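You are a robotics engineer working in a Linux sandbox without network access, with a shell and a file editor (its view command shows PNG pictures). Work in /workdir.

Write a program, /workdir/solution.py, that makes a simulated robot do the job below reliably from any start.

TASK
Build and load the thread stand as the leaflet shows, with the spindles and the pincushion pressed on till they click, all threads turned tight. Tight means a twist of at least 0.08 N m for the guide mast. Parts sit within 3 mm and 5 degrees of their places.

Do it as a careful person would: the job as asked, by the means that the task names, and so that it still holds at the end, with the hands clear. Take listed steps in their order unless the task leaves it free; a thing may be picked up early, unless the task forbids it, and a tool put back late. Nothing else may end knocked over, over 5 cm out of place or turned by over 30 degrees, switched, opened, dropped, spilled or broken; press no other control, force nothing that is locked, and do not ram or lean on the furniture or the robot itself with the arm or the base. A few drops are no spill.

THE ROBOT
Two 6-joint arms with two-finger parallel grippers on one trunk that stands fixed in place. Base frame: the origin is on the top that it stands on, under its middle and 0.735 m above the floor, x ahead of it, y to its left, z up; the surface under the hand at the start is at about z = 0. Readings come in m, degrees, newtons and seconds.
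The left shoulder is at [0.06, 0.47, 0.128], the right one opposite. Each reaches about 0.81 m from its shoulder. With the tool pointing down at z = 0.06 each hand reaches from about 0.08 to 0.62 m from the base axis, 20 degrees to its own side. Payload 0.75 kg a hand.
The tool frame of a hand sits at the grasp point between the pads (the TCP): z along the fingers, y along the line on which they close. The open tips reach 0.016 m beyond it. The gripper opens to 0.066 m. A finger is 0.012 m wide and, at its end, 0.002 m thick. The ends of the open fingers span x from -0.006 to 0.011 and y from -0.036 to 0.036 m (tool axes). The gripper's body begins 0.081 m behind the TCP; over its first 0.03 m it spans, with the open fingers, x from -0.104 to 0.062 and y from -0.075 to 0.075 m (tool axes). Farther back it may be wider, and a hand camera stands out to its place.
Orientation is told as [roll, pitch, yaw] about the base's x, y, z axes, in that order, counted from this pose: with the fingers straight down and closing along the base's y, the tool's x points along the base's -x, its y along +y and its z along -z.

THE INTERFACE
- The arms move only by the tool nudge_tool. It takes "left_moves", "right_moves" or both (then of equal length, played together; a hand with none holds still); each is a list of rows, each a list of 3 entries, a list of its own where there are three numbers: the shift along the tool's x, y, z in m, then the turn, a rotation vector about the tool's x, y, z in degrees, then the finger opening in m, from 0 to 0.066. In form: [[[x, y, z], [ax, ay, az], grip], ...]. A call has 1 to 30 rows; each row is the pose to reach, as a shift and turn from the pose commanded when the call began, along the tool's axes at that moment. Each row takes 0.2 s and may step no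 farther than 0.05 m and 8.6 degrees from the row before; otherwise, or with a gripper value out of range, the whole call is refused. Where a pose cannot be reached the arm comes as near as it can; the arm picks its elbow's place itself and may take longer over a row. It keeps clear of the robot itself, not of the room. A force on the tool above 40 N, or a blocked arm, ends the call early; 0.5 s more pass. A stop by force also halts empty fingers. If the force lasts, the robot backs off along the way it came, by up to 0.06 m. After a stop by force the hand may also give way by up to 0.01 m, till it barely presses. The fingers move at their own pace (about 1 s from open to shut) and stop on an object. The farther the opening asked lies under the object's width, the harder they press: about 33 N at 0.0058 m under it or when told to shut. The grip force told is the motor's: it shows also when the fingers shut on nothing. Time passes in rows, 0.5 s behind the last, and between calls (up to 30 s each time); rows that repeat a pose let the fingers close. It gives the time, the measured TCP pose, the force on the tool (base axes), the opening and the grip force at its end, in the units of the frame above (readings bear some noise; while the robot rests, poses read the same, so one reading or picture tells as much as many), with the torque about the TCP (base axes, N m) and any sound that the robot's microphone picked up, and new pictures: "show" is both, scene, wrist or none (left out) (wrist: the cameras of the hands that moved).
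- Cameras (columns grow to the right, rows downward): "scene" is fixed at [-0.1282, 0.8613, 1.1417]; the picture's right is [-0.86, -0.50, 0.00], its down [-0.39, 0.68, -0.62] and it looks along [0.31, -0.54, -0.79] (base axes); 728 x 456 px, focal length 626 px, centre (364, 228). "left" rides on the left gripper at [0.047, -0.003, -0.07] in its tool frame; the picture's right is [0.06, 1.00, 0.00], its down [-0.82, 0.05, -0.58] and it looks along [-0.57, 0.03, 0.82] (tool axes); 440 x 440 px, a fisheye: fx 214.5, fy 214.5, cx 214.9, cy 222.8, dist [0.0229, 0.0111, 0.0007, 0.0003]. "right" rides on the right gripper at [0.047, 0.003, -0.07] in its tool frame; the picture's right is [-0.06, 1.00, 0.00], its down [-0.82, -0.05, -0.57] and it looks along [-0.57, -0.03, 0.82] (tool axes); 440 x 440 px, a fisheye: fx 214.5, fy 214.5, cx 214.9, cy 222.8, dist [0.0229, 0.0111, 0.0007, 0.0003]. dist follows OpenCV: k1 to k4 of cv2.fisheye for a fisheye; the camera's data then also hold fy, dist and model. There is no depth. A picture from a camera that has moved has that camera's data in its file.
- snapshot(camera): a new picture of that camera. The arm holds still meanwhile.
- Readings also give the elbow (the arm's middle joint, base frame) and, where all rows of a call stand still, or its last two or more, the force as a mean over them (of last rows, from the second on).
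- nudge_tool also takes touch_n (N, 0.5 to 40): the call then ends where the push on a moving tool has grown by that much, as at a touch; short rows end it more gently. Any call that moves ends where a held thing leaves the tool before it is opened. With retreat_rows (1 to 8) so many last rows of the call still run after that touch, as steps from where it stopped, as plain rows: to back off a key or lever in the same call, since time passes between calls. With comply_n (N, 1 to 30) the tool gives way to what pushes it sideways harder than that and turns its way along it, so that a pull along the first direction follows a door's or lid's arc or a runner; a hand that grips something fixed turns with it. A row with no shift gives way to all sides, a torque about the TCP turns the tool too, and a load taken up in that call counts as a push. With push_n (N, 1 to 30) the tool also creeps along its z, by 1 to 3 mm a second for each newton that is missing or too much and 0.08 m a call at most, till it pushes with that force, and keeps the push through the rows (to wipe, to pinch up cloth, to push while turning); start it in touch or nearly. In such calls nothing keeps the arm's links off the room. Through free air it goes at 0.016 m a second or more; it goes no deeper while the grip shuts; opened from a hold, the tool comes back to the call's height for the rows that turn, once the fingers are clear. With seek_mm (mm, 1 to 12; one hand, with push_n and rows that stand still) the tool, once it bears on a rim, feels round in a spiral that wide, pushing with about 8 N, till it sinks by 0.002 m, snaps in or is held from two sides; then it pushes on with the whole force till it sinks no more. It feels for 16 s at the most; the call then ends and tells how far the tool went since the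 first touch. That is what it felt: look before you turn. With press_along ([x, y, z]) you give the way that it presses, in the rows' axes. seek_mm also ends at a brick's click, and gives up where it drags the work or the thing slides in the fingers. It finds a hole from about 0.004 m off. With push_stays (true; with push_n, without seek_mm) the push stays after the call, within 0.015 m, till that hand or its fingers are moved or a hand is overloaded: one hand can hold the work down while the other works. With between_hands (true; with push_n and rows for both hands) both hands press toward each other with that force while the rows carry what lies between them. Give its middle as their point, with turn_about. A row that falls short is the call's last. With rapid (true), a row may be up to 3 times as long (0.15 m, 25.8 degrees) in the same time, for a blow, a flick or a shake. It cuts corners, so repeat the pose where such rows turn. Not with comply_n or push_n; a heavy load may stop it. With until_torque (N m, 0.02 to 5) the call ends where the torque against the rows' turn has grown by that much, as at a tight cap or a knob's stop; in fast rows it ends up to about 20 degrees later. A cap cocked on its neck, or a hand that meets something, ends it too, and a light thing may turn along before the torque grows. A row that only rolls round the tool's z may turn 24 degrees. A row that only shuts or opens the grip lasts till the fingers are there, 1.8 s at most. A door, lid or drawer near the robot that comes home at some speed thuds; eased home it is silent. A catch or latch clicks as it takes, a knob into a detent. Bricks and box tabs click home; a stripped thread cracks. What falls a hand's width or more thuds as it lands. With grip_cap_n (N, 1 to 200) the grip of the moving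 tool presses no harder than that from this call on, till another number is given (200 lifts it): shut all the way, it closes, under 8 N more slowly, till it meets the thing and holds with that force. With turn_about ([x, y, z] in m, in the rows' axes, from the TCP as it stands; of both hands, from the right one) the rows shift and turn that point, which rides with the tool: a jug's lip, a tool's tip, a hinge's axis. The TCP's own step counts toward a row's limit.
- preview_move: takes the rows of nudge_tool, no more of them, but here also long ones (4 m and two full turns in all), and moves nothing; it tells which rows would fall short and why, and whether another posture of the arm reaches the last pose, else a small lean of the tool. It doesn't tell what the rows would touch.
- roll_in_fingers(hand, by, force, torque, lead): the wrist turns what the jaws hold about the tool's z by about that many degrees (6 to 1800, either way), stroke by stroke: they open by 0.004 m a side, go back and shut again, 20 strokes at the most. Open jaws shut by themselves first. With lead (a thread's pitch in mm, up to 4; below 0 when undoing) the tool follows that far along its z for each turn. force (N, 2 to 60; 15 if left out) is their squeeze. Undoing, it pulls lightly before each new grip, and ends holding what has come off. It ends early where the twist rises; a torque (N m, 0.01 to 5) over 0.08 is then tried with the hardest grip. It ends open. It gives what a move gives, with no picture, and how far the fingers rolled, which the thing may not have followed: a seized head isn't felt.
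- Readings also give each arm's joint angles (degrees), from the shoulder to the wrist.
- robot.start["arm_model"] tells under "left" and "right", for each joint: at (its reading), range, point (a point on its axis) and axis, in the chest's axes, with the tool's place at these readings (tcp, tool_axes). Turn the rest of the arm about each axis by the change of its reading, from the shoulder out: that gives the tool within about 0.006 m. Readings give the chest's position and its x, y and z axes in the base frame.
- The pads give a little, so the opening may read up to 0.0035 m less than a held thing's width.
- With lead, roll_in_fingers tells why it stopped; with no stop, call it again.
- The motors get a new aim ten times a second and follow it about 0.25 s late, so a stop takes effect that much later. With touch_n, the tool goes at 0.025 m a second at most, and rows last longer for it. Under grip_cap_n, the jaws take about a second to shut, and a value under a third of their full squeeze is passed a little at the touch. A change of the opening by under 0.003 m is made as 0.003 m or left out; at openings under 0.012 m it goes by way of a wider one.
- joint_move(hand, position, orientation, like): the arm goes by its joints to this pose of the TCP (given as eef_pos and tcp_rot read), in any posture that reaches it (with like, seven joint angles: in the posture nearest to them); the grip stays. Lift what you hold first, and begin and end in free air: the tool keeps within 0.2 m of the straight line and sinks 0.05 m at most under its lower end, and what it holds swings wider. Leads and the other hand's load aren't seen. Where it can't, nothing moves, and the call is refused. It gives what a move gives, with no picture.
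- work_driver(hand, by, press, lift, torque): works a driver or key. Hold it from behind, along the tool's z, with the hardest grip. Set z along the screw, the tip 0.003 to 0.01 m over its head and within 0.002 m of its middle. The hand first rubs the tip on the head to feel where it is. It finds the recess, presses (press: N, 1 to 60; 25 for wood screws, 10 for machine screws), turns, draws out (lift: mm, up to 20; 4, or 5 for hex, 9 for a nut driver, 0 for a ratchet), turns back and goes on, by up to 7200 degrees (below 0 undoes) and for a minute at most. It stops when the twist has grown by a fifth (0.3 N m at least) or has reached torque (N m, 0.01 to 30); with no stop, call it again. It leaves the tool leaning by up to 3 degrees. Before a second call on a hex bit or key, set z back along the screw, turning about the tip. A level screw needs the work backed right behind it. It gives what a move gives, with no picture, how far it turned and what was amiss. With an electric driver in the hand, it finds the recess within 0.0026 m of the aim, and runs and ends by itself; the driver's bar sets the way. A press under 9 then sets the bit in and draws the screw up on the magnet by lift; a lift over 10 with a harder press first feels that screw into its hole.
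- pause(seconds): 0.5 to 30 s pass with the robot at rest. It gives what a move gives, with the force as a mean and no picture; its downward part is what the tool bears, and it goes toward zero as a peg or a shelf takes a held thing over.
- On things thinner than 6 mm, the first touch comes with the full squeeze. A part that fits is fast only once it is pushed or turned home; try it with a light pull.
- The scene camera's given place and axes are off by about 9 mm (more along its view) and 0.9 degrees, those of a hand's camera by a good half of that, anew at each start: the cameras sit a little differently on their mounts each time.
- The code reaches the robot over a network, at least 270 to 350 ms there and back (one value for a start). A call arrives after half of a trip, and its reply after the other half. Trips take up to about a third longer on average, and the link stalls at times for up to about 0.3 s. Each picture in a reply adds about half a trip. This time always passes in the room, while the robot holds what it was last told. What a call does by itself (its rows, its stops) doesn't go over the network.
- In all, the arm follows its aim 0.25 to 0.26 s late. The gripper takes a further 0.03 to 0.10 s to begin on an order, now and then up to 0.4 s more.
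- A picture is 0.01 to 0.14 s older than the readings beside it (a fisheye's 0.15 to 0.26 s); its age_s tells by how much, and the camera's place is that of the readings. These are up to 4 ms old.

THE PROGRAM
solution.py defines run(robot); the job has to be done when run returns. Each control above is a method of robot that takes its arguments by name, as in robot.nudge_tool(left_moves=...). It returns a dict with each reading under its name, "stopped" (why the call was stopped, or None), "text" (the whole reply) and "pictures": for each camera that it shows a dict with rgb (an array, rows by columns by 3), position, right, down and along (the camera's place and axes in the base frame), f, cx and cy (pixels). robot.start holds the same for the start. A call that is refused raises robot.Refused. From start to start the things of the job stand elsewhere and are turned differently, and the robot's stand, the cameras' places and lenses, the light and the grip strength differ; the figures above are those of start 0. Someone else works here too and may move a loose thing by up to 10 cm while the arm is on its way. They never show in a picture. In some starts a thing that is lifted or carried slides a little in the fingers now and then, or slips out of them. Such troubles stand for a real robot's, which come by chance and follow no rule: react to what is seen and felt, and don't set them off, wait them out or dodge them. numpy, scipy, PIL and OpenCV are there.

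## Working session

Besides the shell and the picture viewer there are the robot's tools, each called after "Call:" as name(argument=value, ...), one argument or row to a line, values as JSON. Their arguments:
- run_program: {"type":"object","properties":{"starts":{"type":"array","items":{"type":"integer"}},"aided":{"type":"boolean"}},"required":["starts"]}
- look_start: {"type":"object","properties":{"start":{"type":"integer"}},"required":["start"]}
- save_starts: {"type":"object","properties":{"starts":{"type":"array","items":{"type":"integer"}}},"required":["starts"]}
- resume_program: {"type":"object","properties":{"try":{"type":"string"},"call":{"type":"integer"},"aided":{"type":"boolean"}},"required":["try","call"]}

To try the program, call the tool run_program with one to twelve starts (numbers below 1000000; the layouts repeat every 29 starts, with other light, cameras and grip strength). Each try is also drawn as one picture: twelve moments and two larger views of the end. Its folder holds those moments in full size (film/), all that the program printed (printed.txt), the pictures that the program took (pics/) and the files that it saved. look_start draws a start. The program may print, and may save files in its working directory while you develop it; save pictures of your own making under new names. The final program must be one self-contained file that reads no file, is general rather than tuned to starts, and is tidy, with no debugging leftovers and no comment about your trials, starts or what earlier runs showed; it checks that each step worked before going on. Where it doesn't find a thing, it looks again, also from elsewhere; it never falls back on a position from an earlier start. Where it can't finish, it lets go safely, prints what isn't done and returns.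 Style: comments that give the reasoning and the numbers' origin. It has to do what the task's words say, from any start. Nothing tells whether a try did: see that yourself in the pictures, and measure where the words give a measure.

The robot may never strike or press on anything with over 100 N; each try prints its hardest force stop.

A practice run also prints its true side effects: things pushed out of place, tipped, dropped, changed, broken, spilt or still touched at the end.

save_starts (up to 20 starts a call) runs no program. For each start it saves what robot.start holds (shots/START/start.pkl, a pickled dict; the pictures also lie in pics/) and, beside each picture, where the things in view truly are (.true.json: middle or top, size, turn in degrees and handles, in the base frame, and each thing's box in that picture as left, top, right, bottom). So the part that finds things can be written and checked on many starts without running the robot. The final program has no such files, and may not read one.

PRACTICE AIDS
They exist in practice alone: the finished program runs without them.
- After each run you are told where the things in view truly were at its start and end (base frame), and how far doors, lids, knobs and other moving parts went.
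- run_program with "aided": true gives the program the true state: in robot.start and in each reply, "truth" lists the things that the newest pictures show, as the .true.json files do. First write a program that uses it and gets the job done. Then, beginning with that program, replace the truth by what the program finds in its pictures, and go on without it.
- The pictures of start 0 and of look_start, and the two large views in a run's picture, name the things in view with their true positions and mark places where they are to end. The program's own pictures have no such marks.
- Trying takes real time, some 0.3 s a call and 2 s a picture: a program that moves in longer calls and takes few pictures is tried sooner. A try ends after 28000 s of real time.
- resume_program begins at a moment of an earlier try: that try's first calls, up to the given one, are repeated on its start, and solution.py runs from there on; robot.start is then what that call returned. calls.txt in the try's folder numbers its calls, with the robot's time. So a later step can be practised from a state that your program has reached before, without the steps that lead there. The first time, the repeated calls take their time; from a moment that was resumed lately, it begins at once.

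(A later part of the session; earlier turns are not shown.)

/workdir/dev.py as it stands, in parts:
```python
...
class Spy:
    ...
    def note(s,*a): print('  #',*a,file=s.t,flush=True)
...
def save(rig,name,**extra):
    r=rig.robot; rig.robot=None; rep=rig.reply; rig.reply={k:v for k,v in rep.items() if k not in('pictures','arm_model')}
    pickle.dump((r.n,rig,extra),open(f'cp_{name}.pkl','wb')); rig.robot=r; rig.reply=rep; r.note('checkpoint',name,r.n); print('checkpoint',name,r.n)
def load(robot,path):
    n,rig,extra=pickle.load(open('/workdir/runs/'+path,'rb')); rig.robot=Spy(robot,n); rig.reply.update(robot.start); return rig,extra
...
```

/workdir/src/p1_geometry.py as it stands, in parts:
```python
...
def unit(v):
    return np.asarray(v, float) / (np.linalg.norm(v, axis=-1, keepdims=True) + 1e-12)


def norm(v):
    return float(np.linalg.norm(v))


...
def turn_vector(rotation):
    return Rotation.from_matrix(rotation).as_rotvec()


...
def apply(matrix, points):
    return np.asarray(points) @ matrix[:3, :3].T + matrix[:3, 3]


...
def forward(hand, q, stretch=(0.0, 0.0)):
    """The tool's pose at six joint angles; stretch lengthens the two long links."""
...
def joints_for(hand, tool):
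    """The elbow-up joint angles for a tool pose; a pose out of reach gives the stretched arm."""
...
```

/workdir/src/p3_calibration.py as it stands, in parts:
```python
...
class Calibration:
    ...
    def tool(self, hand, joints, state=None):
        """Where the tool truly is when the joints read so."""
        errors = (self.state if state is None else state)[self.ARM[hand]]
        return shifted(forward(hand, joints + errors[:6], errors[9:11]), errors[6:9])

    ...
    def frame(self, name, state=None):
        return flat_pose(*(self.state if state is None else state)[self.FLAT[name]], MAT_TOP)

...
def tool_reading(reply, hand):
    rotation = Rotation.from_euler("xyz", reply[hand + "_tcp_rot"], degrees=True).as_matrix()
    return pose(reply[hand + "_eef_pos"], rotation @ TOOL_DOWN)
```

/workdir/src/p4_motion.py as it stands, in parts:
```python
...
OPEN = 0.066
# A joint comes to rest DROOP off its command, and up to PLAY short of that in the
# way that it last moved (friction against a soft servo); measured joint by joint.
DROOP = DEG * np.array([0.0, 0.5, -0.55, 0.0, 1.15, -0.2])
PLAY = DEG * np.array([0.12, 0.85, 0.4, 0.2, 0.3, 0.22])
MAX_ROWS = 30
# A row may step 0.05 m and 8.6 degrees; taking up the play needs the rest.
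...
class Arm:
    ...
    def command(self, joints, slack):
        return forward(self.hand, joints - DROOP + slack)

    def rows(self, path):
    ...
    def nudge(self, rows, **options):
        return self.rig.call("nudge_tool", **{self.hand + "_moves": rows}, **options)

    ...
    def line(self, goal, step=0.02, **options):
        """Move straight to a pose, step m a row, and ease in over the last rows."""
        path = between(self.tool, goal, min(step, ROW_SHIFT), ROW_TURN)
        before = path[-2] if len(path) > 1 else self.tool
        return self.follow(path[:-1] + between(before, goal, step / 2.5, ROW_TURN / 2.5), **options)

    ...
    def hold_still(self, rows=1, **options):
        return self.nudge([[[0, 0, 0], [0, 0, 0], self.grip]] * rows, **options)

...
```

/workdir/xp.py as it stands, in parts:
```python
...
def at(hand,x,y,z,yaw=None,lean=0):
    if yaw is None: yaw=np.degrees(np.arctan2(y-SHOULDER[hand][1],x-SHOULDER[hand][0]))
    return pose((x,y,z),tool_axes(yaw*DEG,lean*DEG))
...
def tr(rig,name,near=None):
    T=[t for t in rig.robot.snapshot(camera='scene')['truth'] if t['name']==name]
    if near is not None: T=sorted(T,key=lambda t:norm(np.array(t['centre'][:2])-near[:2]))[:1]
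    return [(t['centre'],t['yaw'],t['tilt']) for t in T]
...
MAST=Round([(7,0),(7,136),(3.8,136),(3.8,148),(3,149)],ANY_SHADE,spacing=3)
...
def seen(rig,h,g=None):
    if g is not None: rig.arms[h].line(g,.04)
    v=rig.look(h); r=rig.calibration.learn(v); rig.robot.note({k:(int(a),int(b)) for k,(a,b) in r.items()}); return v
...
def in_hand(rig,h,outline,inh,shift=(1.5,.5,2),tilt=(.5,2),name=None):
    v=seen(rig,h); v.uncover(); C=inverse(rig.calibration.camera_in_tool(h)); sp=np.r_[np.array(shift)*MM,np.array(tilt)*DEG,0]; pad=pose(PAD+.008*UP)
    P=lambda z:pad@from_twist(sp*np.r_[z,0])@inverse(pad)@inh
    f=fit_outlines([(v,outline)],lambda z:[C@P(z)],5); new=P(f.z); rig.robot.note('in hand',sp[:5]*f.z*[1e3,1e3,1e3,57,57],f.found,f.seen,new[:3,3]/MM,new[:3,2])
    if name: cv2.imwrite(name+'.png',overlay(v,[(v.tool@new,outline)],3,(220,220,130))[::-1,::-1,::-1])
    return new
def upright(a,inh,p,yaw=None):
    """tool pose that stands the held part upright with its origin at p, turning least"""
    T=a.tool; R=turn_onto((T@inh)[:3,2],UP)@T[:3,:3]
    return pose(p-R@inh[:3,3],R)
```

```bash
cd /workdir && cat dev.py xp.py solution.py
```

```text
"""development helpers: load the parts, draw fits"""
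import glob,sys,pickle,time,os
os.environ['OMP_NUM_THREADS']='1'; os.environ['OPENBLAS_NUM_THREADS']='1'
for _f in sorted(glob.glob('/workdir/src/p*.py')): exec(compile(open(_f).read(),_f,'exec'),globals())
np.set_printoptions(precision=2,suppress=True,linewidth=200)
def overlay(view,items,k=2,crop=None,mask=False,gamma=.75):
    """items: (pose in world, outline)"""
    im=cv2.resize(view.rgb,None,fx=k,fy=k,interpolation=cv2.INTER_CUBIC); im=np.uint8(255*(im/255)**gamma)
    if mask: m=cv2.resize(view.free,None,fx=k,fy=k,interpolation=cv2.INTER_NEAREST)==0; im[m,2]=np.minimum(im[m,2],215)+40
    for M,outline in items:
        C=inverse(view.camera)@M; E=outline(inverse(C)[:3,3]); uv=view.project(apply(C,E[:,:3])); ok=view.shows(uv)
        if not ok.any(): continue
        st,_=edge_profiles(view,C,outline,2); d,h=nearest_edges(st,2)
        for q,g in zip(uv[ok],(h>EDGE_FLOOR)&(abs(d)<1)):
            cv2.circle(im,tuple(np.int32((q+.5)*k*16-8)),14,(0,255,0) if g else (255,0,0),-1,cv2.LINE_AA,4)
    if crop is not None: x,y,w=[int(c*k) for c in crop]; im=cv2.getRectSubPix(im,(2*w,2*w),(x,y))
    return im
def sheet(ims,cols,out='/workdir/v/m.png'):
    h=max(i.shape[0] for i in ims); w=max(i.shape[1] for i in ims)
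    ims=[cv2.copyMakeBorder(np.ascontiguousarray(i),0,h-i.shape[0],0,w-i.shape[1],0) for i in ims]
    while len(ims)%cols: ims.append(np.zeros_like(ims[0]))
    cv2.imwrite(out,np.vstack([np.hstack(ims[i:i+cols]) for i in range(0,len(ims),cols)])[:,:,::-1])

# ---------------- harness
import copy,json
class Spy:
    """wraps the robot: counts and logs calls (without pixels), keeps the truth"""
    def __init__(s,robot,n=0,verbose=True):
        s.r=robot; s.start=robot.start; s.n=n; s.Refused=robot.Refused; s.truth={}; s.verbose=verbose
        s.f=open('log.pkl','wb'); s.t=open('trace.txt','w'); s.rec('start',{},robot.start)
    def rec(s,name,k,r):
        q=dict(r); q.pop('arm_model',None)
        q['pictures']={c:dict(p,rgb=cv2.imencode('.png',p['rgb'])[1]) for c,p in (r.get('pictures') or {}).items()}
        pickle.dump((s.n,name,k,q),s.f); s.f.flush()
        txt=' '.join(l for l in r.get('text','').split('\n') if not l.startswith(('left_','right_','chest','t:','left joints allow','right joints allow','stops so far','hardest press')))
        kk={a:(len(b) if a.endswith('moves') else b) for a,b in k.items()}
        h='left' if 'left_moves' in k or k.get('hand')=='left' else 'right'
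        rd='' if 't' not in r else 't%.1f %s %s F%s T%s w%.1f f%.0f'%(r['t'],np.array(r[h+'_eef_pos'])*1e3,r[h+'_tcp_rot'],r[h+'_ft_force'],r[h+'_wrist_torque'],r[h+'_width']*1e3,r[h+'_finger_force'])
        print(s.n,name,kk,rd,'STOP:'+r['stopped'] if r.get('stopped') else '',txt if name!='snapshot' else '',file=s.t,flush=True)
    def note(s,*a): print('  #',*a,file=s.t,flush=True)
    def __getattr__(s,name):
        f=getattr(s.r,name)
        def g(**k):
            r=f(**k); s.n+=1; s.rec(name,k,r); return r
        return g
def read_log(folder):
    f=open(folder+'/log.pkl','rb'); L=[]
    while True:
        try: n,name,k,r=pickle.load(f)
        except EOFError: return L
        for p in r['pictures'].values(): p['rgb']=cv2.imdecode(p['rgb'],1)
        L.append((n,name,k,r))
def save(rig,name,**extra):
    r=rig.robot; rig.robot=None; rep=rig.reply; rig.reply={k:v for k,v in rep.items() if k not in('pictures','arm_model')}
    pickle.dump((r.n,rig,extra),open(f'cp_{name}.pkl','wb')); rig.robot=r; rig.reply=rep; r.note('checkpoint',name,r.n); print('checkpoint',name,r.n)
def load(robot,path):
    n,rig,extra=pickle.load(open('/workdir/runs/'+path,'rb')); rig.robot=Spy(robot,n); rig.reply.update(robot.start); return rig,extra
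def start_no(): return int(os.getcwd().split('start')[-1])
def truth0(s):
    allt={}
    for c in ['scene','left','right']:
        for t in json.load(open(f'/workdir/shots/{s%29}/pics/000_{c}.true.json'))['things']: allt[(t['name'],tuple(t['centre']))]=t
    return [t for k,t in sorted(allt.items())]
def side_view(v,origin,xdir,ydir,xr,yr,k=6,grid=10,gamma=.7):
    """rectify onto a plane: ranges in mm, k px/mm, y up"""
    xs=np.arange(xr[0],xr[1],1/k); ys=np.arange(yr[1],yr[0],-1/k); X,Y=np.meshgrid(xs,ys)
    uv=v.pixels(np.array(origin)+MM*(X[...,None]*np.array(xdir)+Y[...,None]*np.array(ydir))).astype(np.float32)
    im=cv2.remap(v.rgb,uv[...,0],uv[...,1],cv2.INTER_CUBIC); im=np.uint8(255*(im/255)**gamma); o=im.copy()
    for x in range(int(np.ceil(xr[0]/grid))*grid,xr[1],grid): c=int((x-xr[0])*k); cv2.line(o,(c,0),(c,9999),(0,255,255),1); cv2.putText(im,str(x),(c+2,12),0,.35,(255,255,0))
    for y in range(int(np.ceil(yr[0]/grid))*grid,yr[1],grid): c=int((yr[1]-y)*k); cv2.line(o,(0,c),(9999,c),(0,255,255),1); cv2.putText(im,str(y),(0,c-2),0,.35,(255,255,0))
    return cv2.addWeighted(im,.8,o,.2,0)
"""experiment helpers"""
from dev import *
def at(hand,x,y,z,yaw=None,lean=0):
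    if yaw is None: yaw=np.degrees(np.arctan2(y-SHOULDER[hand][1],x-SHOULDER[hand][0]))
    return pose((x,y,z),tool_axes(yaw*DEG,lean*DEG))
def calibrate(rig):
    cal=rig.calibration; T=truth0(start_no()); b=[t for t in T if t['name']=='thread stand base'][0]
    cal.doubt('mat',.02,.02,(.38,.05 if max(t['centre'][1] for t in T if t['name']=='guide mast')>.39 else -.05,-np.pi/2)); cal.doubt('plate',.004,.02,(*b['centre'][:2],b['yaw']*DEG))
    for h,s in SIDE.items():
        a=rig.arms[h]; a.line(at(h,.3,.2*s,.24,0),.04); a.line(at(h,.2,.2*s,.12,0,-40+80),.04); V=[]
        for w in(.066,.045,.025): a.set_grip(w); V.append(rig.look(h))
        rig.robot.note(cal.learn_mount(V)); a.grip=OPEN
        for P in[(.29,.3*s,.2,0),(.25,.15*s,.2,-30*s),(.33,.06*s,.12,-60*s),(.3,.06*s,.12,0,-15),(.33,.16*s,.2,-90*s,10),(.32,.3*s,.22,20*s)]:
            g=at(h,*P); a.line(g,.04); m=a.miss(g); v=rig.look(h); rig.robot.note(m/MM,cal.learn(v))
        a.line(at(h,.3,.3*s,.22,0),.04)
def show(rig,*hands):
    for h in hands: rig.look(h)
def tr(rig,name,near=None):
    T=[t for t in rig.robot.snapshot(camera='scene')['truth'] if t['name']==name]
    if near is not None: T=sorted(T,key=lambda t:norm(np.array(t['centre'][:2])-near[:2]))[:1]
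    return [(t['centre'],t['yaw'],t['tilt']) for t in T]
PAD=np.array([.003,0,0])
def hold(hand,p,yaw=None,lean=0,depth=0):
    """tool pose with the pad point (depth along z) at p"""
    g=at(hand,*p,yaw,lean); return g@pose(-PAD-depth*UP)
def settle(a,g,point=(0,0,0),tol=.0007,n=4):
    for i in range(n):
        m=a.miss(g,point)
        if norm(m[:2])<tol and abs(m[2])<2*tol: break
        a.follow([g,g])
    a.rig.robot.note('settle',i,a.miss(g,point)/MM)
MAST=Round([(7,0),(7,136),(3.8,136),(3.8,148),(3,149)],ANY_SHADE,spacing=3)
SPINDLE=Round([(3.9,0),(3.9,89),(3,90)],ANY_SHADE,spacing=3)
def above(shape,z):
    def f(eye): e=shape.outline(eye); return e[e[:,2]>z]
    return f
def fit_part(views,outline,M,shift=(4,4,1),tilt=1):
    sp=np.r_[np.array(shift)*MM,tilt*DEG,tilt*DEG,0]; P=lambda z:M@from_twist(sp*np.r_[z,0])
    f=fit_outlines([(v,outline) for v in views],lambda z:[inverse(v.camera)@P(z) for v in views],5); return P(f.z),f
def seen(rig,h,g=None):
    if g is not None: rig.arms[h].line(g,.04)
    v=rig.look(h); r=rig.calibration.learn(v); rig.robot.note({k:(int(a),int(b)) for k,(a,b) in r.items()}); return v
def slide(rig,G):
    cal=rig.calibration; note=rig.robot.note; H={'left':STUDS[0],'right':PINS[2]}
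    for h,a in rig.arms.items():
        g=lambda:hold(h,apply(cal.frame('plate'),H[h]+.003*UP),-90*SIDE[h],15,.016)
        a.grip=.03; a.line(shifted(g(),.16*UP),.04); a.line(shifted(g(),.025*UP)); seen(rig,h)
        a.line(g(),.008); note(a.miss(g())/MM); a.set_grip(0)
    F=cal.frame('plate'); P=between(F,G,.006,2*DEG)
    note(rig.follow({h:[shifted(a.tool,apply(p,H[h])-apply(F,H[h])) for p in P] for h,a in rig.arms.items()}))
    for h,a in rig.arms.items(): a.set_grip(.03); a.line(shifted(a.tool,.05*UP))
    cal.doubt('plate',.005,.05,(*G[:2,3],yaw_of(G)))
    for h,a in rig.arms.items(): a.grip=OPEN; seen(rig,h,at(h,.29,.1+.2*SIDE[h],.22,-90*SIDE[h]))
def in_hand(rig,h,outline,inh,shift=(1.5,.5,2),tilt=(.5,2),name=None):
    v=seen(rig,h); v.uncover(); C=inverse(rig.calibration.camera_in_tool(h)); sp=np.r_[np.array(shift)*MM,np.array(tilt)*DEG,0]; pad=pose(PAD+.008*UP)
    P=lambda z:pad@from_twist(sp*np.r_[z,0])@inverse(pad)@inh
    f=fit_outlines([(v,outline)],lambda z:[C@P(z)],5); new=P(f.z); rig.robot.note('in hand',sp[:5]*f.z*[1e3,1e3,1e3,57,57],f.found,f.seen,new[:3,3]/MM,new[:3,2])
    if name: cv2.imwrite(name+'.png',overlay(v,[(v.tool@new,outline)],3,(220,220,130))[::-1,::-1,::-1])
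    return new
def upright(a,inh,p,yaw=None):
    """tool pose that stands the held part upright with its origin at p, turning least"""
    T=a.tool; R=turn_onto((T@inh)[:3,2],UP)@T[:3,:3]
    return pose(p-R@inh[:3,3],R)
import sys; sys.path.insert(0,'/workdir')
from xp import *
def run(robot):
    rig=Rig(Spy(robot)); h='left' if start_no()%2 else 'right'; s=SIDE[h]; o='right' if h=='left' else 'left'; a=rig.arms[h]; D=[]; rng=np.random.default_rng(start_no())
    rig.arms[o].line(at(o,.36,-.36*s,.26,0))
    def anchor(g):
        nonlocal cmd
        e=Rotation.from_matrix(g[:3,:3]@TOOL_DOWN).as_euler('xyz',degrees=True)
        r=rig.call('joint_move',hand=h,position=list(g[:3,3]),orientation=list(e)); cmd=g; D.append(('anchor',[joints_for(h,g)],r))
    def go(tag,Q):
        nonlocal cmd
        P=[forward(h,q) for q in Q]; r=a.nudge([[list(t[:3]),list(t[3:]/DEG),OPEN] for t in(to_twist(inverse(cmd)@p) for p in P)]); cmd=P[-1]; D.append((tag,Q,r))
    cmd=None
    for P in((.32,.0,.17),(.28,.1*s,.15),(.3,.2*s,.14)):
        g=at(h,*P); anchor(g); q0=joints_for(h,g); q=q0.copy()
        for j in(1,2,4):
            for d in(2.5,-.5,-.5,-.5,-.5,-.5,-.5,.5,.5,.5,-1):
                q=q+np.eye(6)[j]*d*DEG; go('j%d %.1f'%(j,d),[q])
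        for k in range(14):
            n=joints_for(h,pose(rng.normal(size=3)*[.008,.008,.012])@g)+rng.normal(size=6)*DEG*[0,0,0,1,1,1]; go('rnd',[(q+n)/2,n]); q=n
    pickle.dump((h,[(t,Q,{k:v for k,v in r.items() if k!='pictures'}) for t,Q,r in D]),open('fric.pkl','wb'))
```

```bash
cd /workdir && cat > t18.py <<'E'
from dev import *
for s in (3,4):
    h,D=pickle.load(open(f'runs/013_start{s}/fric.pkl','rb'))
    print(s,h)
    for t,Q,r in D[:62]:
        q=joints_for(h,tool_reading(r,h)); d=(q-Q[-1])/DEG
        print('%-8s'%t,Q[-1][[1,2,4]]/DEG,d,np.array(r[h+'_ft_force']),np.array(r[h+'_wrist_torque']))
    break
E
python3 t18.py
```

```text
3 left
anchor   [ 41.04  38.37 100.59] [ 0.03  0.41  0.81  0.   -0.12  0.18] [-6.7 12.2 -3.9] [-0.21 -0.01  0.  ]
j1 2.5   [ 43.54  38.37 100.59] [ 0.04  0.79 -0.21  0.01  0.32  0.19] [-6.9 12.7 -4.1] [-0.15 -0.13  0.  ]
j1 -0.5  [ 43.04  38.37 100.59] [ 0.04  1.66 -1.33  0.01  1.06  0.19] [ 1.7 -3.3  1.5] [ 0.15  0.13 -0.05]
j1 -0.5  [ 42.54  38.37 100.59] [0.02 2.2  0.01 0.01 0.2  0.17] [  8.2 -15.4   2.9] [ 0.11  0.12 -0.04]
j1 -0.5  [ 42.04  38.37 100.59] [0.02 2.04 0.2  0.01 0.16 0.17] [  9.5 -15.9   3.6] [ 0.1   0.16 -0.01]
j1 -0.5  [ 41.54  38.37 100.59] [ 0.04  2.22  0.04 -0.09  0.24  0.17] [  9.2 -16.    2.2] [ 0.13  0.19 -0.03]
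j1 -0.5  [ 41.04  38.37 100.59] [0.01 2.   0.33 0.11 0.07 0.18] [  9.7 -16.7   4.1] [0.24 0.04 0.  ]
j1 -0.5  [ 40.54  38.37 100.59] [-0.02  1.9   0.67  0.11 -0.18  0.15] [  9.4 -16.4   4. ] [0.17 0.13 0.01]
j1 0.5   [ 41.04  38.37 100.59] [ 0.03  1.38  0.87  0.01 -0.15  0.18] [ 5.1 -9.9  2. ] [ 0.13  0.12 -0.03]
j1 0.5   [ 41.54  38.37 100.59] [ 0.03  0.92  1.11  0.01 -0.23  0.18] [ 5.6 -9.6  4. ] [ 0.17  0.15 -0.02]
j1 0.5   [ 42.04  38.37 100.59] [ 0.02  0.25  1.95  0.01 -0.9   0.17] [ 5.  -7.7  2.7] [0.19 0.13 0.02]
j1 -1.0  [ 41.04  38.37 100.59] [0.03 1.23 0.75 0.01 0.03 0.18] [-2.9  6.6 -4. ] [-0.24 -0.03  0.02]
j2 2.5   [ 41.04  40.87 100.59] [ 0.02  1.33  0.22  0.01 -0.25  0.17] [ 3.9 -8.   1.9] [-0.16 -0.16 -0.02]
j2 -0.5  [ 41.04  40.37 100.59] [ 0.02  1.33  0.93  0.01 -0.25  0.17] [ 2.3 -4.4 -1. ] [-0.03  0.03 -0.02]
j2 -0.5  [ 41.04  39.87 100.59] [ 0.01  1.31  0.81  0.01 -0.02  0.17] [-2.7  4.5 -3.7] [-0.16 -0.02 -0.06]
j2 -0.5  [ 41.04  39.37 100.59] [ 0.01  1.22  1.31  0.01 -0.13  0.16] [-2.1  3.6 -3.2] [ 0.07  0.13 -0.02]
j2 -0.5  [ 41.04  38.87 100.59] [0.01 1.12 0.4  0.01 0.19 0.16] [ 0.8 -2.9  0.7] [ 0.11  0.09 -0.01]
j2 -0.5  [ 41.04  38.37 100.59] [0.01 1.25 0.34 0.01 0.22 0.16] [-4.7  7.2 -3.1] [-0.03  0.05 -0.03]
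j2 -0.5  [ 41.04  37.87 100.59] [0.03 1.14 0.14 0.   0.23 0.18] [ 2.9 -5.   2.5] [ 0.12  0.14 -0.01]
j2 0.5   [ 41.04  38.37 100.59] [0.   1.16 0.06 0.   0.08 0.15] [-5.8  7.4 -4.2] [-0.2  -0.12 -0.01]
j2 0.5   [ 41.04  38.87 100.59] [ 0.01  1.22  0.23  0.01 -0.06  0.16] [ 4.3 -8.6  2.5] [0.14 0.12 0.02]
j2 0.5   [ 41.04  39.37 100.59] [-0.01  1.3   0.44  0.01 -0.14  0.14] [ 4.  -9.6  2.5] [0.07 0.06 0.02]
j2 -1.0  [ 41.04  38.37 100.59] [-0.    1.3   1.22  0.01 -0.12  0.15] [-2.1  4.9 -3.5] [-0.03  0.09  0.03]
j4 2.5   [ 41.04  38.37 103.09] [ 0.    1.29  0.87 -0.09 -0.36  0.13] [ 0.5 -1.9 -1.5] [-0.16 -0.18 -0.02]
j4 -0.5  [ 41.04  38.37 102.59] [ 0.03  1.14  0.72 -0.09 -0.06  0.16] [ 5.1 -7.9  2.9] [ 0.14  0.16 -0.01]
j4 -0.5  [ 41.04  38.37 102.09] [ 0.01  1.14  0.88 -0.09 -0.32  0.14] [ 6.6 -9.9  3.2] [ 0.16  0.18 -0.02]
j4 -0.5  [ 41.04  38.37 101.59] [ 0.01  1.17  0.61 -0.09  0.22  0.14] [-2.5  5.7 -2.4] [-0.06  0.06  0.01]
j4 -0.5  [ 41.04  38.37 101.09] [ 0.01  1.14  1.18 -0.1  -0.52  0.14] [  7.4 -10.5   2.9] [ 0.16  0.17 -0.01]
j4 -0.5  [ 41.04  38.37 100.59] [-0.    1.03  1.06 -0.1  -0.08  0.13] [-1.9  4.4 -2.8] [-0.1   0.04  0.01]
j4 -0.5  [ 41.04  38.37 100.09] [-0.    1.21  1.05  0.11 -0.27  0.16] [ 5.8 -8.7  2.2] [0.2  0.08 0.01]
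j4 0.5   [ 41.04  38.37 100.59] [ 0.02  0.96  1.12  0.11 -0.39  0.19] [-2.6  6.8 -4.1] [-0.23 -0.1  -0.01]
j4 0.5   [ 41.04  38.37 101.09] [-0.01  1.13  0.96  0.11 -0.69  0.16] [ 0.8 -2.3 -1.1] [-0.15 -0.04 -0.01]
j4 0.5   [ 41.04  38.37 101.59] [-0.    1.13  0.81  0.11 -0.53  0.17] [ 1.2 -3.1  0.4] [-0.2  -0.1   0.01]
j4 -1.0  [ 41.04  38.37 100.59] [-0.03  0.98  0.49  0.1  -0.07  0.14] [ 4.1 -6.9  2.8] [ 0.13  0.12 -0.01]
rnd      [ 54.89  11.52 113.36] [ 0.14 -1.97  5.95  0.41 -2.47  0.37] [-4.6  7.3 -1.7] [-0.19  0.01 -0.04]
rnd      [ 46.21  29.62 104.66] [ 0.1   2.6  -0.73 -0.36  0.51 -0.  ] [  9.6 -14.8   2.5] [0.23 0.03 0.02]
rnd      [ 43.3   34.17 103.08] [ 0.22  3.03 -1.44 -0.06  1.17 -0.33] [  9.6 -17.7   3.7] [0.17 0.16 0.02]
rnd      [ 42.49  33.35 104.25] [-0.11  1.68  1.05 -0.03 -0.73  0.2 ] [  9.2 -14.9   2.7] [-0.14 -0.18  0.04]
rnd      [34.61 52.01 92.3 ] [-0.13  2.47 -0.34  0.09  0.47 -0.12] [  7.2 -13.7   2. ] [ 0.11  0.14 -0.05]
rnd      [ 37.85  42.38 100.35] [-0.08  0.08  1.67 -0.08 -0.73 -0.08] [-7.1 11.6 -4.1] [-0.2  -0.01  0.  ]
rnd      [ 43.34  33.61 103.11] [-0.22 -0.63  3.    0.21 -1.34  0.31] [-7.6 12.  -4.1] [-0.24 -0.01 -0.02]
rnd      [ 48.47  26.65 105.21] [ 0.03  0.44  0.75 -0.13  0.07 -0.18] [-6.8 12.4 -4.5] [-0.13 -0.12  0.04]
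rnd      [ 50.24  20.18 107.86] [-0.05 -0.86  3.42 -0.05 -1.43 -0.3 ] [-6.3 12.4 -3.4] [-0.08 -0.18  0.03]
rnd      [ 41.3   35.23 104.84] [ 0.12  2.06  0.51 -0.04 -0.26  0.32] [  9.2 -17.4   4.8] [0.15 0.15 0.03]
rnd      [ 41.24  37.49 102.49] [-0.25  1.81  0.39 -0.05 -0.02 -0.57] [  7.5 -14.7   2.6] [0.23 0.04 0.  ]
rnd      [ 42.67  34.71 102.52] [ 0.06  0.77  0.01 -0.02  0.33 -0.01] [-7.  12.7 -3.8] [-0.2   0.02  0.05]
rnd      [ 36.01  43.9  100.63] [ 0.11  2.54 -0.51  0.12  0.41 -0.05] [  8.5 -15.1   3.3] [0.04 0.12 0.01]
rnd      [39.18 44.76 98.12] [ 0.17  0.05  0.96 -0.03  0.06 -0.1 ] [-2.2  4.1  1. ] [ 0.12 -0.03  0.  ]
anchor   [14.89 85.18 79.92] [ 0.15  1.83 -0.05  0.2   0.22 -0.21] [ 4.6 -9.8  0.2] [ 0.15  0.15 -0.02]
j1 2.5   [17.39 85.18 79.92] [ 0.06  0.3   0.07  0.19  0.13 -0.2 ] [-0.1 -1.   3.2] [0.21 0.08 0.03]
j1 -0.5  [16.89 85.18 79.92] [ 0.05  0.81  0.16  0.2   0.03 -0.02] [-0.6  1.1  0.6] [0.07 0.02 0.  ]
j1 -0.5  [16.39 85.18 79.92] [-0.    1.38  0.16  0.2   0.06 -0.07] [ 2.8 -6.6  0.8] [ 0.14  0.08 -0.01]
j1 -0.5  [15.89 85.18 79.92] [-0.01  1.81  0.24  0.2   0.05 -0.08] [ 5.  -8.9 -0.1] [0.07 0.07 0.04]
j1 -0.5  [15.39 85.18 79.92] [-0.02  1.65  0.38  0.2  -0.04 -0.1 ] [ 5.4 -8.6  0.3] [ 0.09  0.11 -0.01]
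j1 -0.5  [14.89 85.18 79.92] [-0.03  1.83  0.36  0.2   0.   -0.1 ] [ 4.  -7.3 -1.2] [ 0.12  0.06 -0.01]
j1 -0.5  [14.39 85.18 79.92] [-0.03  1.96  0.32  0.2   0.02 -0.1 ] [ 2.9 -4.9 -3. ] [-0.03  0.01  0.02]
j1 0.5   [14.89 85.18 79.92] [-0.03  1.25  0.35  0.2  -0.01 -0.1 ] [ 0.3 -1.2 -1.8] [-0.16 -0.02  0.01]
j1 0.5   [15.39 85.18 79.92] [-0.03  0.75  0.47  0.2  -0.22 -0.1 ] [ 0.9 -1.2 -0.1] [-0.12 -0.07  0.01]
j1 0.5   [15.89 85.18 79.92] [ 0.02  0.31  0.54  0.2  -0.25 -0.06] [-2.5  3.9 -1.3] [-0.18 -0.15 -0.01]
j1 -1.0  [14.89 85.18 79.92] [-0.05  1.39  0.43  0.2   0.08 -0.12] [-1.   1.9 -3.3] [-0.18 -0.11 -0.01]
j2 2.5   [14.89 87.68 79.92] [-0.1   1.36 -0.18  0.19  0.12 -0.27] [ 4.2 -6.8  0.2] [ 0.05 -0.02  0.02]
j2 -0.5  [14.89 87.18 79.92] [-0.1   1.33  0.52  0.19  0.06 -0.27] [ 2.7 -4.1 -0.3] [0.18 0.12 0.  ]
```

```bash
cd /workdir && cat > t18.py <<'E'
from dev import *
for s in (3,):
    h,D=pickle.load(open(f'runs/013_start{s}/fric.pkl','rb'))
    print(s,h)
    for t,Q,r in D[:14]+D[34:48]+D[48:62]+D[82:96]:
        q=np.array(r[h+'_joint angles'])[[0,1,3,4,5,6]]; d=(q-Q[-1]/DEG)
        T=tool_reading(r,h); C=forward(h,Q[-1]); e=T[:3,3]-C[:3,3]; rad=unit(np.r_[(C[:3,3]-SHOULDER[h])[:2],0]); F=np.array(r[h+'_ft_force'])
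        print('%-8s'%t,Q[-1][[1,2,4]]/DEG,d,'rad,tan,z',np.array([e@rad,e@np.cross(UP,rad),e[2]])/MM,'F',np.array([F@rad,F[2]]))
E
python3 t18.py
```

```text
3 left
anchor   [ 41.04  38.37 100.59] [ 0.05  0.46  0.73  0.   -0.19  0.1 ] rad,tan,z [-1.4  -0.26 -8.  ] F [-13.92  -3.9 ]
j1 2.5   [ 43.54  38.37 100.59] [ 0.05  0.86 -0.27  0.    0.31  0.2 ] rad,tan,z [-0.31 -0.44 -6.33] F [-14.45  -4.1 ]
j1 -0.5  [ 43.04  38.37 100.59] [ 0.05  1.86 -1.47  0.    1.11  0.2 ] rad,tan,z [ 0.46 -0.42 -8.83] F [3.71 1.5 ]
j1 -0.5  [ 42.54  38.37 100.59] [ 0.05  2.36 -0.17  0.    0.31  0.2 ] rad,tan,z [ -0.03  -0.26 -20.63] F [17.44  2.9 ]
j1 -0.5  [ 42.04  38.37 100.59] [0.05 2.16 0.23 0.   0.11 0.1 ] rad,tan,z [ -0.3   -0.19 -20.12] F [18.51  3.6 ]
j1 -0.5  [ 41.54  38.37 100.59] [ 0.05  2.36 -0.07 -0.1   0.31  0.2 ] rad,tan,z [  0.1   -0.02 -21.01] F [18.45  2.2 ]
j1 -0.5  [ 41.04  38.37 100.59] [0.05 2.16 0.13 0.1  0.11 0.1 ] rad,tan,z [ -0.02  -0.45 -20.4 ] F [19.31  4.1 ]
j1 -0.5  [ 40.54  38.37 100.59] [ 0.05  2.06  0.53  0.1  -0.09  0.1 ] rad,tan,z [  0.07  -0.17 -21.29] F [18.9  4. ]
j1 0.5   [ 41.04  38.37 100.59] [ 0.05  1.46  0.83  0.1  -0.19  0.1 ] rad,tan,z [ -0.95  -0.27 -17.4 ] F [11.13  2.  ]
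j1 0.5   [ 41.54  38.37 100.59] [ 0.05  0.96  1.23  0.   -0.29  0.1 ] rad,tan,z [ -1.66  -0.3  -14.31] F [11.11  4.  ]
j1 0.5   [ 42.04  38.37 100.59] [ 0.05  0.46  1.63  0.   -0.69  0.1 ] rad,tan,z [ -2.05  -0.26 -12.32] F [9.16 2.7 ]
j1 -1.0  [ 41.04  38.37 100.59] [0.05 1.36 0.53 0.   0.11 0.1 ] rad,tan,z [ -1.31  -0.3  -15.3 ] F [-7.18 -4.  ]
j2 2.5   [ 41.04  40.87 100.59] [ 0.05  1.46  0.13  0.   -0.19  0.1 ] rad,tan,z [  0.77  -0.2  -13.47] F [8.89 1.9 ]
j2 -0.5  [ 41.04  40.37 100.59] [ 0.05  1.46  0.83  0.   -0.19  0.1 ] rad,tan,z [ -1.17  -0.23 -17.  ] F [ 4.96 -1.  ]
rnd      [ 54.89  11.52 113.36] [ 0.1  -1.89  6.08  0.42 -2.56  0.31] rad,tan,z [-2.04 -2.5  -9.79] F [-8.62 -1.7 ]
rnd      [ 46.21  29.62 104.66] [ 0.07  2.89 -1.22 -0.41  0.74 -0.04] rad,tan,z [  1.11   0.22 -21.18] F [17.64  2.5 ]
rnd      [ 43.3   34.17 103.08] [ 0.18  3.2  -1.67 -0.02  1.22 -0.31] rad,tan,z [  1.08  -1.85 -21.3 ] F [20.13  3.7 ]
rnd      [ 42.49  33.35 104.25] [-0.15  1.81  0.95  0.02 -0.65  0.13] rad,tan,z [  1.39   1.11 -21.14] F [17.48  2.7 ]
rnd      [34.61 52.01 92.3 ] [-0.1   2.59 -0.41  0.04  0.4  -0.17] rad,tan,z [  0.37   0.85 -20.73] F [15.48  2.  ]
rnd      [ 37.85  42.38 100.35] [-0.1   0.15  1.72 -0.07 -0.85 -0.13] rad,tan,z [-1.85  1.02 -9.3 ] F [-13.59  -4.1 ]
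rnd      [ 43.34  33.61 103.11] [-0.23 -0.54  2.89  0.24 -1.21  0.18] rad,tan,z [-3.02  1.37 -9.43] F [-14.18  -4.1 ]
rnd      [ 48.47  26.65 105.21] [-0.02  0.53  0.75 -0.1  -0.01 -0.26] rad,tan,z [-1.7   0.16 -8.04] F [-14.14  -4.5 ]
rnd      [ 50.24  20.18 107.86] [-0.07 -0.64  3.12 -0.03 -1.36 -0.4 ] rad,tan,z [-1.94  0.69 -8.75] F [-13.89  -3.4 ]
rnd      [ 41.3   35.23 104.84] [ 0.13  2.2   0.37 -0.1  -0.24  0.34] rad,tan,z [  1.31  -0.97 -21.63] F [19.67  4.8 ]
rnd      [ 41.24  37.49 102.49] [-0.23  1.86  0.41  0.   -0.09 -0.64] rad,tan,z [  0.17   2.49 -18.84] F [16.5  2.6]
rnd      [ 42.67  34.71 102.52] [ 0.08  0.83  0.09 -0.03  0.18 -0.01] rad,tan,z [-0.6  -0.48 -7.32] F [-14.5  -3.8]
rnd      [ 36.01  43.9  100.63] [ 0.11  2.59 -0.5   0.11  0.37 -0.06] rad,tan,z [  2.12  -1.44 -20.4 ] F [17.33  3.3 ]
rnd      [39.18 44.76 98.12] [ 0.18  0.12  0.84 -0.04  0.08 -0.18] rad,tan,z [-3.04 -1.45 -5.32] F [-4.65  1.  ]
anchor   [14.89 85.18 79.92] [ 0.14  2.01 -0.18  0.2   0.28 -0.2 ] rad,tan,z [ -0.04  -1.84 -13.5 ] F [10.77  0.2 ]
j1 2.5   [17.39 85.18 79.92] [ 0.14  0.41  0.02  0.2   0.08 -0.2 ] rad,tan,z [-0.77 -1.15 -2.6 ] F [0.81 3.2 ]
j1 -0.5  [16.89 85.18 79.92] [ 0.14  0.91  0.02  0.2   0.08 -0.  ] rad,tan,z [-0.81 -1.1  -6.86] F [-1.25  0.6 ]
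j1 -0.5  [16.39 85.18 79.92] [ 0.04  1.41  0.12  0.2   0.08 -0.1 ] rad,tan,z [ -0.84  -0.69 -11.12] F [7.1 0.8]
j1 -0.5  [15.89 85.18 79.92] [ 0.04  1.91  0.22  0.2   0.08 -0.1 ] rad,tan,z [ -1.04  -0.62 -14.78] F [10.21 -0.1 ]
j1 -0.5  [15.39 85.18 79.92] [ 0.04  1.81  0.22  0.2  -0.02 -0.2 ] rad,tan,z [ -1.29  -0.5  -14.34] F [10.15  0.3 ]
j1 -0.5  [14.89 85.18 79.92] [ 0.04  1.91  0.22  0.2  -0.02 -0.2 ] rad,tan,z [ -1.2   -0.45 -15.6 ] F [ 8.32 -1.2 ]
j1 -0.5  [14.39 85.18 79.92] [ 0.04  2.11  0.32  0.2  -0.02 -0.2 ] rad,tan,z [ -0.9   -0.5  -16.36] F [ 5.69 -3.  ]
j1 0.5   [14.89 85.18 79.92] [ 0.04  1.41  0.32  0.2  -0.02 -0.2 ] rad,tan,z [ -1.2   -0.45 -11.2 ] F [ 1.18 -1.8 ]
j1 0.5   [15.39 85.18 79.92] [ 0.04  0.91  0.42  0.2  -0.22 -0.2 ] rad,tan,z [-1.15 -0.47 -8.04] F [ 1.49 -0.1 ]
j1 0.5   [15.89 85.18 79.92] [ 0.04  0.51  0.42  0.2  -0.22 -0.1 ] rad,tan,z [-1.5  -0.81 -5.08] F [-4.63 -1.3 ]
j1 -1.0  [14.89 85.18 79.92] [-0.06  1.51  0.42  0.2   0.08 -0.2 ] rad,tan,z [ -1.82  -0.32 -12.6 ] F [-2.14 -3.3 ]
j2 2.5   [14.89 87.68 79.92] [-0.06  1.51 -0.28  0.2   0.08 -0.3 ] rad,tan,z [ 0.54  0.11 -9.06] F [7.99 0.2 ]
j2 -0.5  [14.89 87.18 79.92] [-0.06  1.41  0.42  0.2   0.08 -0.3 ] rad,tan,z [ -2.48   0.07 -12.25] F [ 4.9 -0.3]
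rnd      [14.72 81.36 83.1 ] [ 0.32  1.28  0.44 -0.01 -0.1   0.38] rad,tan,z [ -1.1   -2.49 -11.84] F [-3.87 -2.7 ]
rnd      [16.01 84.61 81.85] [-0.03  0.29  0.09 -0.28  0.05  0.28] rad,tan,z [-0.83  0.86 -2.46] F [1.34 3.2 ]
rnd      [16.62 85.76 77.74] [ 0.1   0.48 -0.36 -0.13  0.86  0.03] rad,tan,z [-1.85 -0.87 -1.28] F [-1.34  1.4 ]
rnd      [14.29 85.8  80.76] [ 0.18  1.51  0.3   0.23 -0.46  0.15] rad,tan,z [  0.16  -1.75 -12.26] F [ 9.73 -0.4 ]
rnd      [13.45 85.77 80.91] [ 0.14  1.55  0.33  0.38 -0.21 -0.03] rad,tan,z [ -0.49  -2.1  -13.24] F [ 9.  -0.3]
rnd      [14.34 85.63 79.48] [ 0.1   0.66  0.57 -0.1   0.02 -0.09] rad,tan,z [-2.76 -0.49 -7.79] F [1.5 0.8]
rnd      [12.91 88.11 79.36] [ 0.01  1.89 -0.01  0.29  0.04 -0.01] rad,tan,z [  0.42  -1.02 -12.9 ] F [9.05 0.1 ]
rnd      [16.73 80.06 83.35] [-0.27  0.17  0.94  0.29 -0.05 -0.14] rad,tan,z [-3.72  1.22 -5.6 ] F [-8.27 -1.8 ]
rnd      [13.63 83.23 83.9 ] [-0.27  1.57  0.17  0.21 -0.3   0.25] rad,tan,z [  0.9    0.6  -12.38] F [ 9.38 -0.3 ]
rnd      [15.03 82.37 82.42] [-0.08  0.17  1.13 -0.24  0.08 -0.16] rad,tan,z [-4.85  0.98 -6.43] F [-4.91 -1.3 ]
rnd      [15.41 86.38 79.34] [ 0.01  0.49 -0.08  0.2   0.36 -0.2 ] rad,tan,z [-0.7  -0.26 -2.39] F [0.19 3.  ]
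rnd      [13.28 87.82 78.64] [-0.11  1.92 -0.32  0.07  0.56  0.01] rad,tan,z [  0.05   0.96 -12.08] F [9.58 0.9 ]
rnd      [16.4  81.54 81.49] [-0.23  0.4   0.46 -0.12  0.31 -0.5 ] rad,tan,z [-3.36  1.63 -4.9 ] F [-7.31 -2.1 ]
rnd      [16.73 84.31 79.47] [-0.02  0.27 -0.11  0.07  0.23 -0.21] rad,tan,z [-0.69 -0.27 -1.35] F [0.17 2.4 ]
```

```bash
cd /workdir && cat > t18.py <<'E'
from dev import *
from scipy.optimize import least_squares
def sim(p,h,D):
    out=[];st=np.zeros(6);last=None
    for t,Q,r in D:
        for q in Q:
            T=forward(h,q); reach=norm((T[:3,3]-.1*T[:3,2]-SHOULDER[h])[:2])-.5
            fore=np.sin(q[1]+q[2])-1
            c=DEG*np.array([0,p[0]+p[1]*reach,p[2]+p[3]*reach,p[4],p[5],p[6]]); pl=DEG*np.array([p[7],p[8]+p[9]*reach,p[10],p[11],p[12],p[13]])
            if last is not None: st=np.clip(st-(q-last),-pl,pl)
            last=q
        M=tool_reading(r,h); P=forward(h,q+c+st); e=M[:3,3]-P[:3,3]; rad=unit(np.r_[(P[:3,3]-SHOULDER[h])[:2],0])
        if t!='anchor' and q[2]>20*DEG: out.append(np.r_[np.array([e@rad,e@np.cross(UP,rad),.4*e[2]])/MM,turn_vector(M[:3,:3]@P[:3,:3].T)/DEG*2])
    return np.array(out)
p0=np.array([1.2,0,.3,0,0,0,0,.15,.8,0,.4,.2,.3,.2])
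for s in (3,15,4,20):
    h,D=pickle.load(open(f'runs/013_start{s}/fric.pkl','rb'))
    f=least_squares(lambda p:sim(p,h,D).ravel(),p0,loss='soft_l1',diff_step=1e-2); R=sim(f.x,h,D); print(s,h,f.x,'rms',R.std(0)/[1,1,.4,2,2,2])
E
python3 t18.py
```

```text
3 left [ 1.13  2.55  0.35 -0.67 -0.    0.02  0.   -0.    0.75  0.02  0.21  0.08  0.11 -0.02] rms [0.93 0.7  1.8  0.24 0.15 0.17]
15 left [ 1.11  2.29  0.41  0.63 -0.02 -0.01  0.02  0.06  0.74  0.26  0.27  0.04  0.17  0.01] rms [1.01 0.66 1.97 0.26 0.2  0.17]
4 right [ 1.05  2.47  0.4  -0.15  0.75 -0.   -0.07  0.05  0.75  0.1   0.21 -0.74  0.14  0.09] rms [0.84 0.69 1.55 0.22 0.17 0.13]
20 right [ 0.89  1.6   0.5   0.6  -0.14 -0.02  0.03  0.1   0.68  1.74  0.26  0.02  0.13  0.07] rms [0.84 0.51 2.45 0.28 0.22 0.12]
```

```bash
cd /workdir
python3 - <<'E'
import re
s=open('src/p4_motion.py').read()
s=s.replace('''# A joint comes to rest DROOP off its command, and up to PLAY short of that in the
# way that it last moved (friction against a soft servo); measured joint by joint.
DROOP = DEG * np.array([0.0, 0.5, -0.55, 0.0, 1.15, -0.2])
PLAY = DEG * np.array([0.12, 0.85, 0.4, 0.2, 0.3, 0.22])
''','''# Friction leaves a soft joint up to PLAY short of its aim in the way that it last moved.
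PLAY = DEG * np.array([0.07, 0.75, 0.24, 0.05, 0.14, 0.03])
''')
s=s.replace('''        return forward(self.hand, joints - DROOP + slack)
''','''        """The pose to ask for, for the joints to come to rest so. The arm's weight pulls the
        shoulder down by about 2.2 degrees for each m of reach, and the elbow by 0.4."""
        reach = norm((apply(forward(self.hand, joints), -0.1 * UP) - SHOULDER[self.hand])[:2])
        return forward(self.hand, joints - DEG * np.array([0, 2.2 * reach, 0.4, 0, 0, 0]) + slack)
''')
open('src/p4_motion.py','w').write(s)
E
cat runs/011_start18/trace.txt | tail -22 | cut -c1-260; cat runs/012_start18/trace.txt | cut -c1-420 | tail -32
```

```text
  # s1 [469.02 329.99  12.84] [ 0.01 -0.01  1.  ] [24. 39.  0.] [42 42  0]
  # s2 [470.68 372.99  12.65] [-0.01  0.    1.  ] [35. 38.  0.] [42 43  0]
  # m1 [469.96 417.05  13.02] [0.   0.01 1.  ] [ 6. 35.  0.] [ 6 54  0]
  # checkpoint rack 67
68 nudge_tool {'left_moves': 7} t139.0 [474.  237.5 199.5] [1.1, -0.9, 1.9] F[-8.6, 4.5, -4.2] T[-0.04, -0.23, 0.0] w39.9 f0  
69 nudge_tool {'left_moves': 9} t141.7 [473.8 241.8 120.8] [1.6, -0.9, 1.2] F[0.9, 0.5, 2.3] T[0.0, 0.12, -0.01] w39.9 f0  
  # [ 0.08 -1.89 -0.22]
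70 nudge_tool {'left_moves': 1} t143.2 [474.2 242.2 119.2] [1.9, -0.8, 1.1] F[0.6, -1.2, 4.8] T[0.08, 0.19, -0.01] w12.5 f31  
71 snapshot {'camera': 'left'}   
  # [[-1.    0.01 -0.    0.  ]
 [ 0.01  1.    0.01 -0.  ]
 [ 0.    0.01 -1.    0.11]
 [ 0.    0.    0.    1.  ]]
72 nudge_tool {'left_moves': 8} t146.3 [473.8 242.3 171.6] [2.0, -0.8, 1.5] F[1.4, -1.2, -4.8] T[-0.17, -0.15, -0.04] w12.5 f31  
73 snapshot {'camera': 'left'}   
74 nudge_tool {'left_moves': 17} t150.4 [354.1  15.3 177.2] [1.9, 0.2, -48.3] F[-7.9, 12.0, -5.3] T[-0.2, -0.07, -0.03] w12.5 f31  left hand out of reach, approached as far as the arm can: row 13 (row 13: the arm would meet the other arm; short by 0.008 m and 
75 snapshot {'camera': 'left'}   
  # {'mat': (39, 46), 'plate': (155, 168)}
76 nudge_tool {'right_moves': 16} t154.4 [ 260.2 -129.6   96.8] [0.7, -46.1, 61.7] F[2.4, -1.0, 2.1] T[-0.04, 0.09, 0.13] w66.0 f0  right hand out of reach, approached as far as the arm can: row 12 (row 12: the arm can't take that pose from this posture; short
77 snapshot {'camera': 'right'}   
  # {'mat': (43, 75), 'plate': (125, 200)}
  # checkpoint held 77
84 nudge_tool {'left_moves': 2} t163.6 [331.4 -19.6 146.6] [2.2, 0.9, -47.8] F[-2.5, 5.0, -0.7] T[-0.12, -0.13, 0.01] w12.5 f31  
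85 nudge_tool {'left_moves': 2} t164.9 [331.7 -20.1 138.3] [2.3, 1.5, -47.9] F[3.7, -7.5, 5.6] T[0.21, 0.23, 0.0] w12.5 f32  
86 nudge_tool {'left_moves': 2} t166.2 [334.  -19.1 144.1] [2.4, 0.9, -47.9] F[-2.9, 5.1, -1.2] T[-0.16, -0.02, -0.05] w12.5 f31  
87 nudge_tool {'left_moves': 2} t167.5 [331.9 -20.4 143.6] [2.3, 1.0, -48.1] F[0.0, 0.3, 0.6] T[0.12, -0.01, 0.03] w12.5 f30  
  # settle 3 [ 1.89 -1.63 -0.93]
88 snapshot {'camera': 'right'}   
  # {'mat': (59, 87), 'plate': (93, 186)}
  # checkpoint over 88
  # foot [-1.69 -1.83 13.93]
89 nudge_tool {'left_moves': 8, 'touch_n': 5} t169.8 [331.5 -21.5 138.2] [2.2, 1.4, -48.4] F[-3.4, 5.8, -1.1] T[-0.13, -0.15, 0.01] w12.5 f31 STOP:stopped in row 3 (left hand): the force on the tool changed by as much as was asked; the commanded pose now lies on the row's line, as far along as the tool got stopped in row 3 (left hand): the force on the tool changed by as much as was asked; the commanded pose now lies
  # foot [-1.05 -2.88  8.56]
90 snapshot {'camera': 'right'}   
  # {'mat': (58, 86), 'plate': (72, 186)}
91 snapshot {'camera': 'left'}   
  # {'mat': (34, 38), 'plate': (103, 134)}
  # in hand [-0.08  0.02 -0.33 -0.1   0.28] [48.] [70] [  0.63  -0.8  105.91] [ 0.02  0.01 -1.  ]
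  # checkpoint on 91
92 roll_in_fingers {'hand': 'left', 'by': 720, 'lead': 1.0, 'torque': 0.15} t195.5 [330.7 -19.1  97.6] [0.0, 5.4, -84.4] F[8.1, -14.7, 0.5] T[0.22, 0.02, 0.01] w0.0 f0 STOP:the grip shut on nothing fingers rolled: 19.0 strokes: 1 stopped: the grip shut on nothing
  # foot [ -9.31  -6.17 -31.72]
93 snapshot {'camera': 'right'}   
  # {'mat': (58, 86), 'plate': (87, 184)}
94 snapshot {'camera': 'left'}   
95 roll_in_fingers {'hand': 'left', 'by': 720, 'lead': 1.0, 'torque': 0.15} t199.1 [330.9 -18.9  98.6] [0.1, 5.4, -84.4] F[6.3, -11.4, -0.3] T[0.15, 0.01, 0.0] w0.0 f0 STOP:the jaws are shut, and hold nothing fingers rolled: 0.0 strokes: 0 stopped: the jaws are shut, and hold nothing
  # foot [ -9.51  -5.77 -30.73]
96 snapshot {'camera': 'right'}   
  # {'mat': (60, 86), 'plate': (85, 185)}
97 snapshot {'camera': 'left'}   
98 roll_in_fingers {'hand': 'left', 'by': 720, 'lead': 1.0, 'torque': 0.15} t202.6 [330.8 -19.   99.5] [0.1, 5.3, -84.4] F[5.9, -10.5, 0.7] T[0.11, 0.02, 0.05] w0.0 f0 STOP:the jaws are shut, and hold nothing fingers rolled: 0.0 strokes: 0 stopped: the jaws are shut, and hold nothing
  # foot [ -9.22  -5.86 -29.84]
99 snapshot {'camera': 'right'}   
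  # {'mat': (58, 86), 'plate': (85, 185)}
100 snapshot {'camera': 'left'}   
```

```bash
cd /workdir && cat >> xp.py <<'E'
def spin(a,inh,deg,step=20,**k):
    """rows that turn about the part's own axis (clockwise from above for deg>0)"""
    ax=-inh[:3,2]; n=int(np.ceil(abs(deg)/step))
    return a.nudge([[[0,0,0],list(ax*deg*(i+1)/n),a.grip] for i in range(n)],turn_about=list(inh[:3,3]),**k)
E
cat > solution.py <<'E'
import sys; sys.path.insert(0,'/workdir')
from xp import *
def run(robot):
    rig,X=load(robot,'011_start18/cp_held.pkl'); cal=rig.calibration; note=rig.robot.note; L,R=rig.arms['left'],rig.arms['right']; inh=X['inh']
    stud=lambda:apply(cal.frame('plate'),STUDS[1])
    R.line(at('right',.25,-.16,.11,60,45)); 
    L.line(upright(L,inh,stud()+.06*UP)); L.line(upright(L,inh,stud()+.04*UP),.005)
    inh=in_hand(rig,'left',MAST.outline,inh)
    foot=lambda:note('foot',((L.tool@inh)[:3,3]-stud())/MM,'axis',(L.tool@inh)[:2,2]/DEG)
    for h in(.03,.021,.012): L.line(upright(L,inh,stud()+h*UP),.004); foot()
    seen(rig,'right'); save(rig,'over',inh=inh)
    L.hold_still(2,push_n=8,seek_mm=4); foot(); seen(rig,'right')
    save(rig,'sought',inh=inh)
    spin(L,inh,100,8,push_n=6); foot()
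    inh=in_hand(rig,'left',MAST.outline,inh); foot(); seen(rig,'right')
    save(rig,'turned',inh=inh); note(tr(rig,'guide mast'))
E
```

```text
(no output)
```

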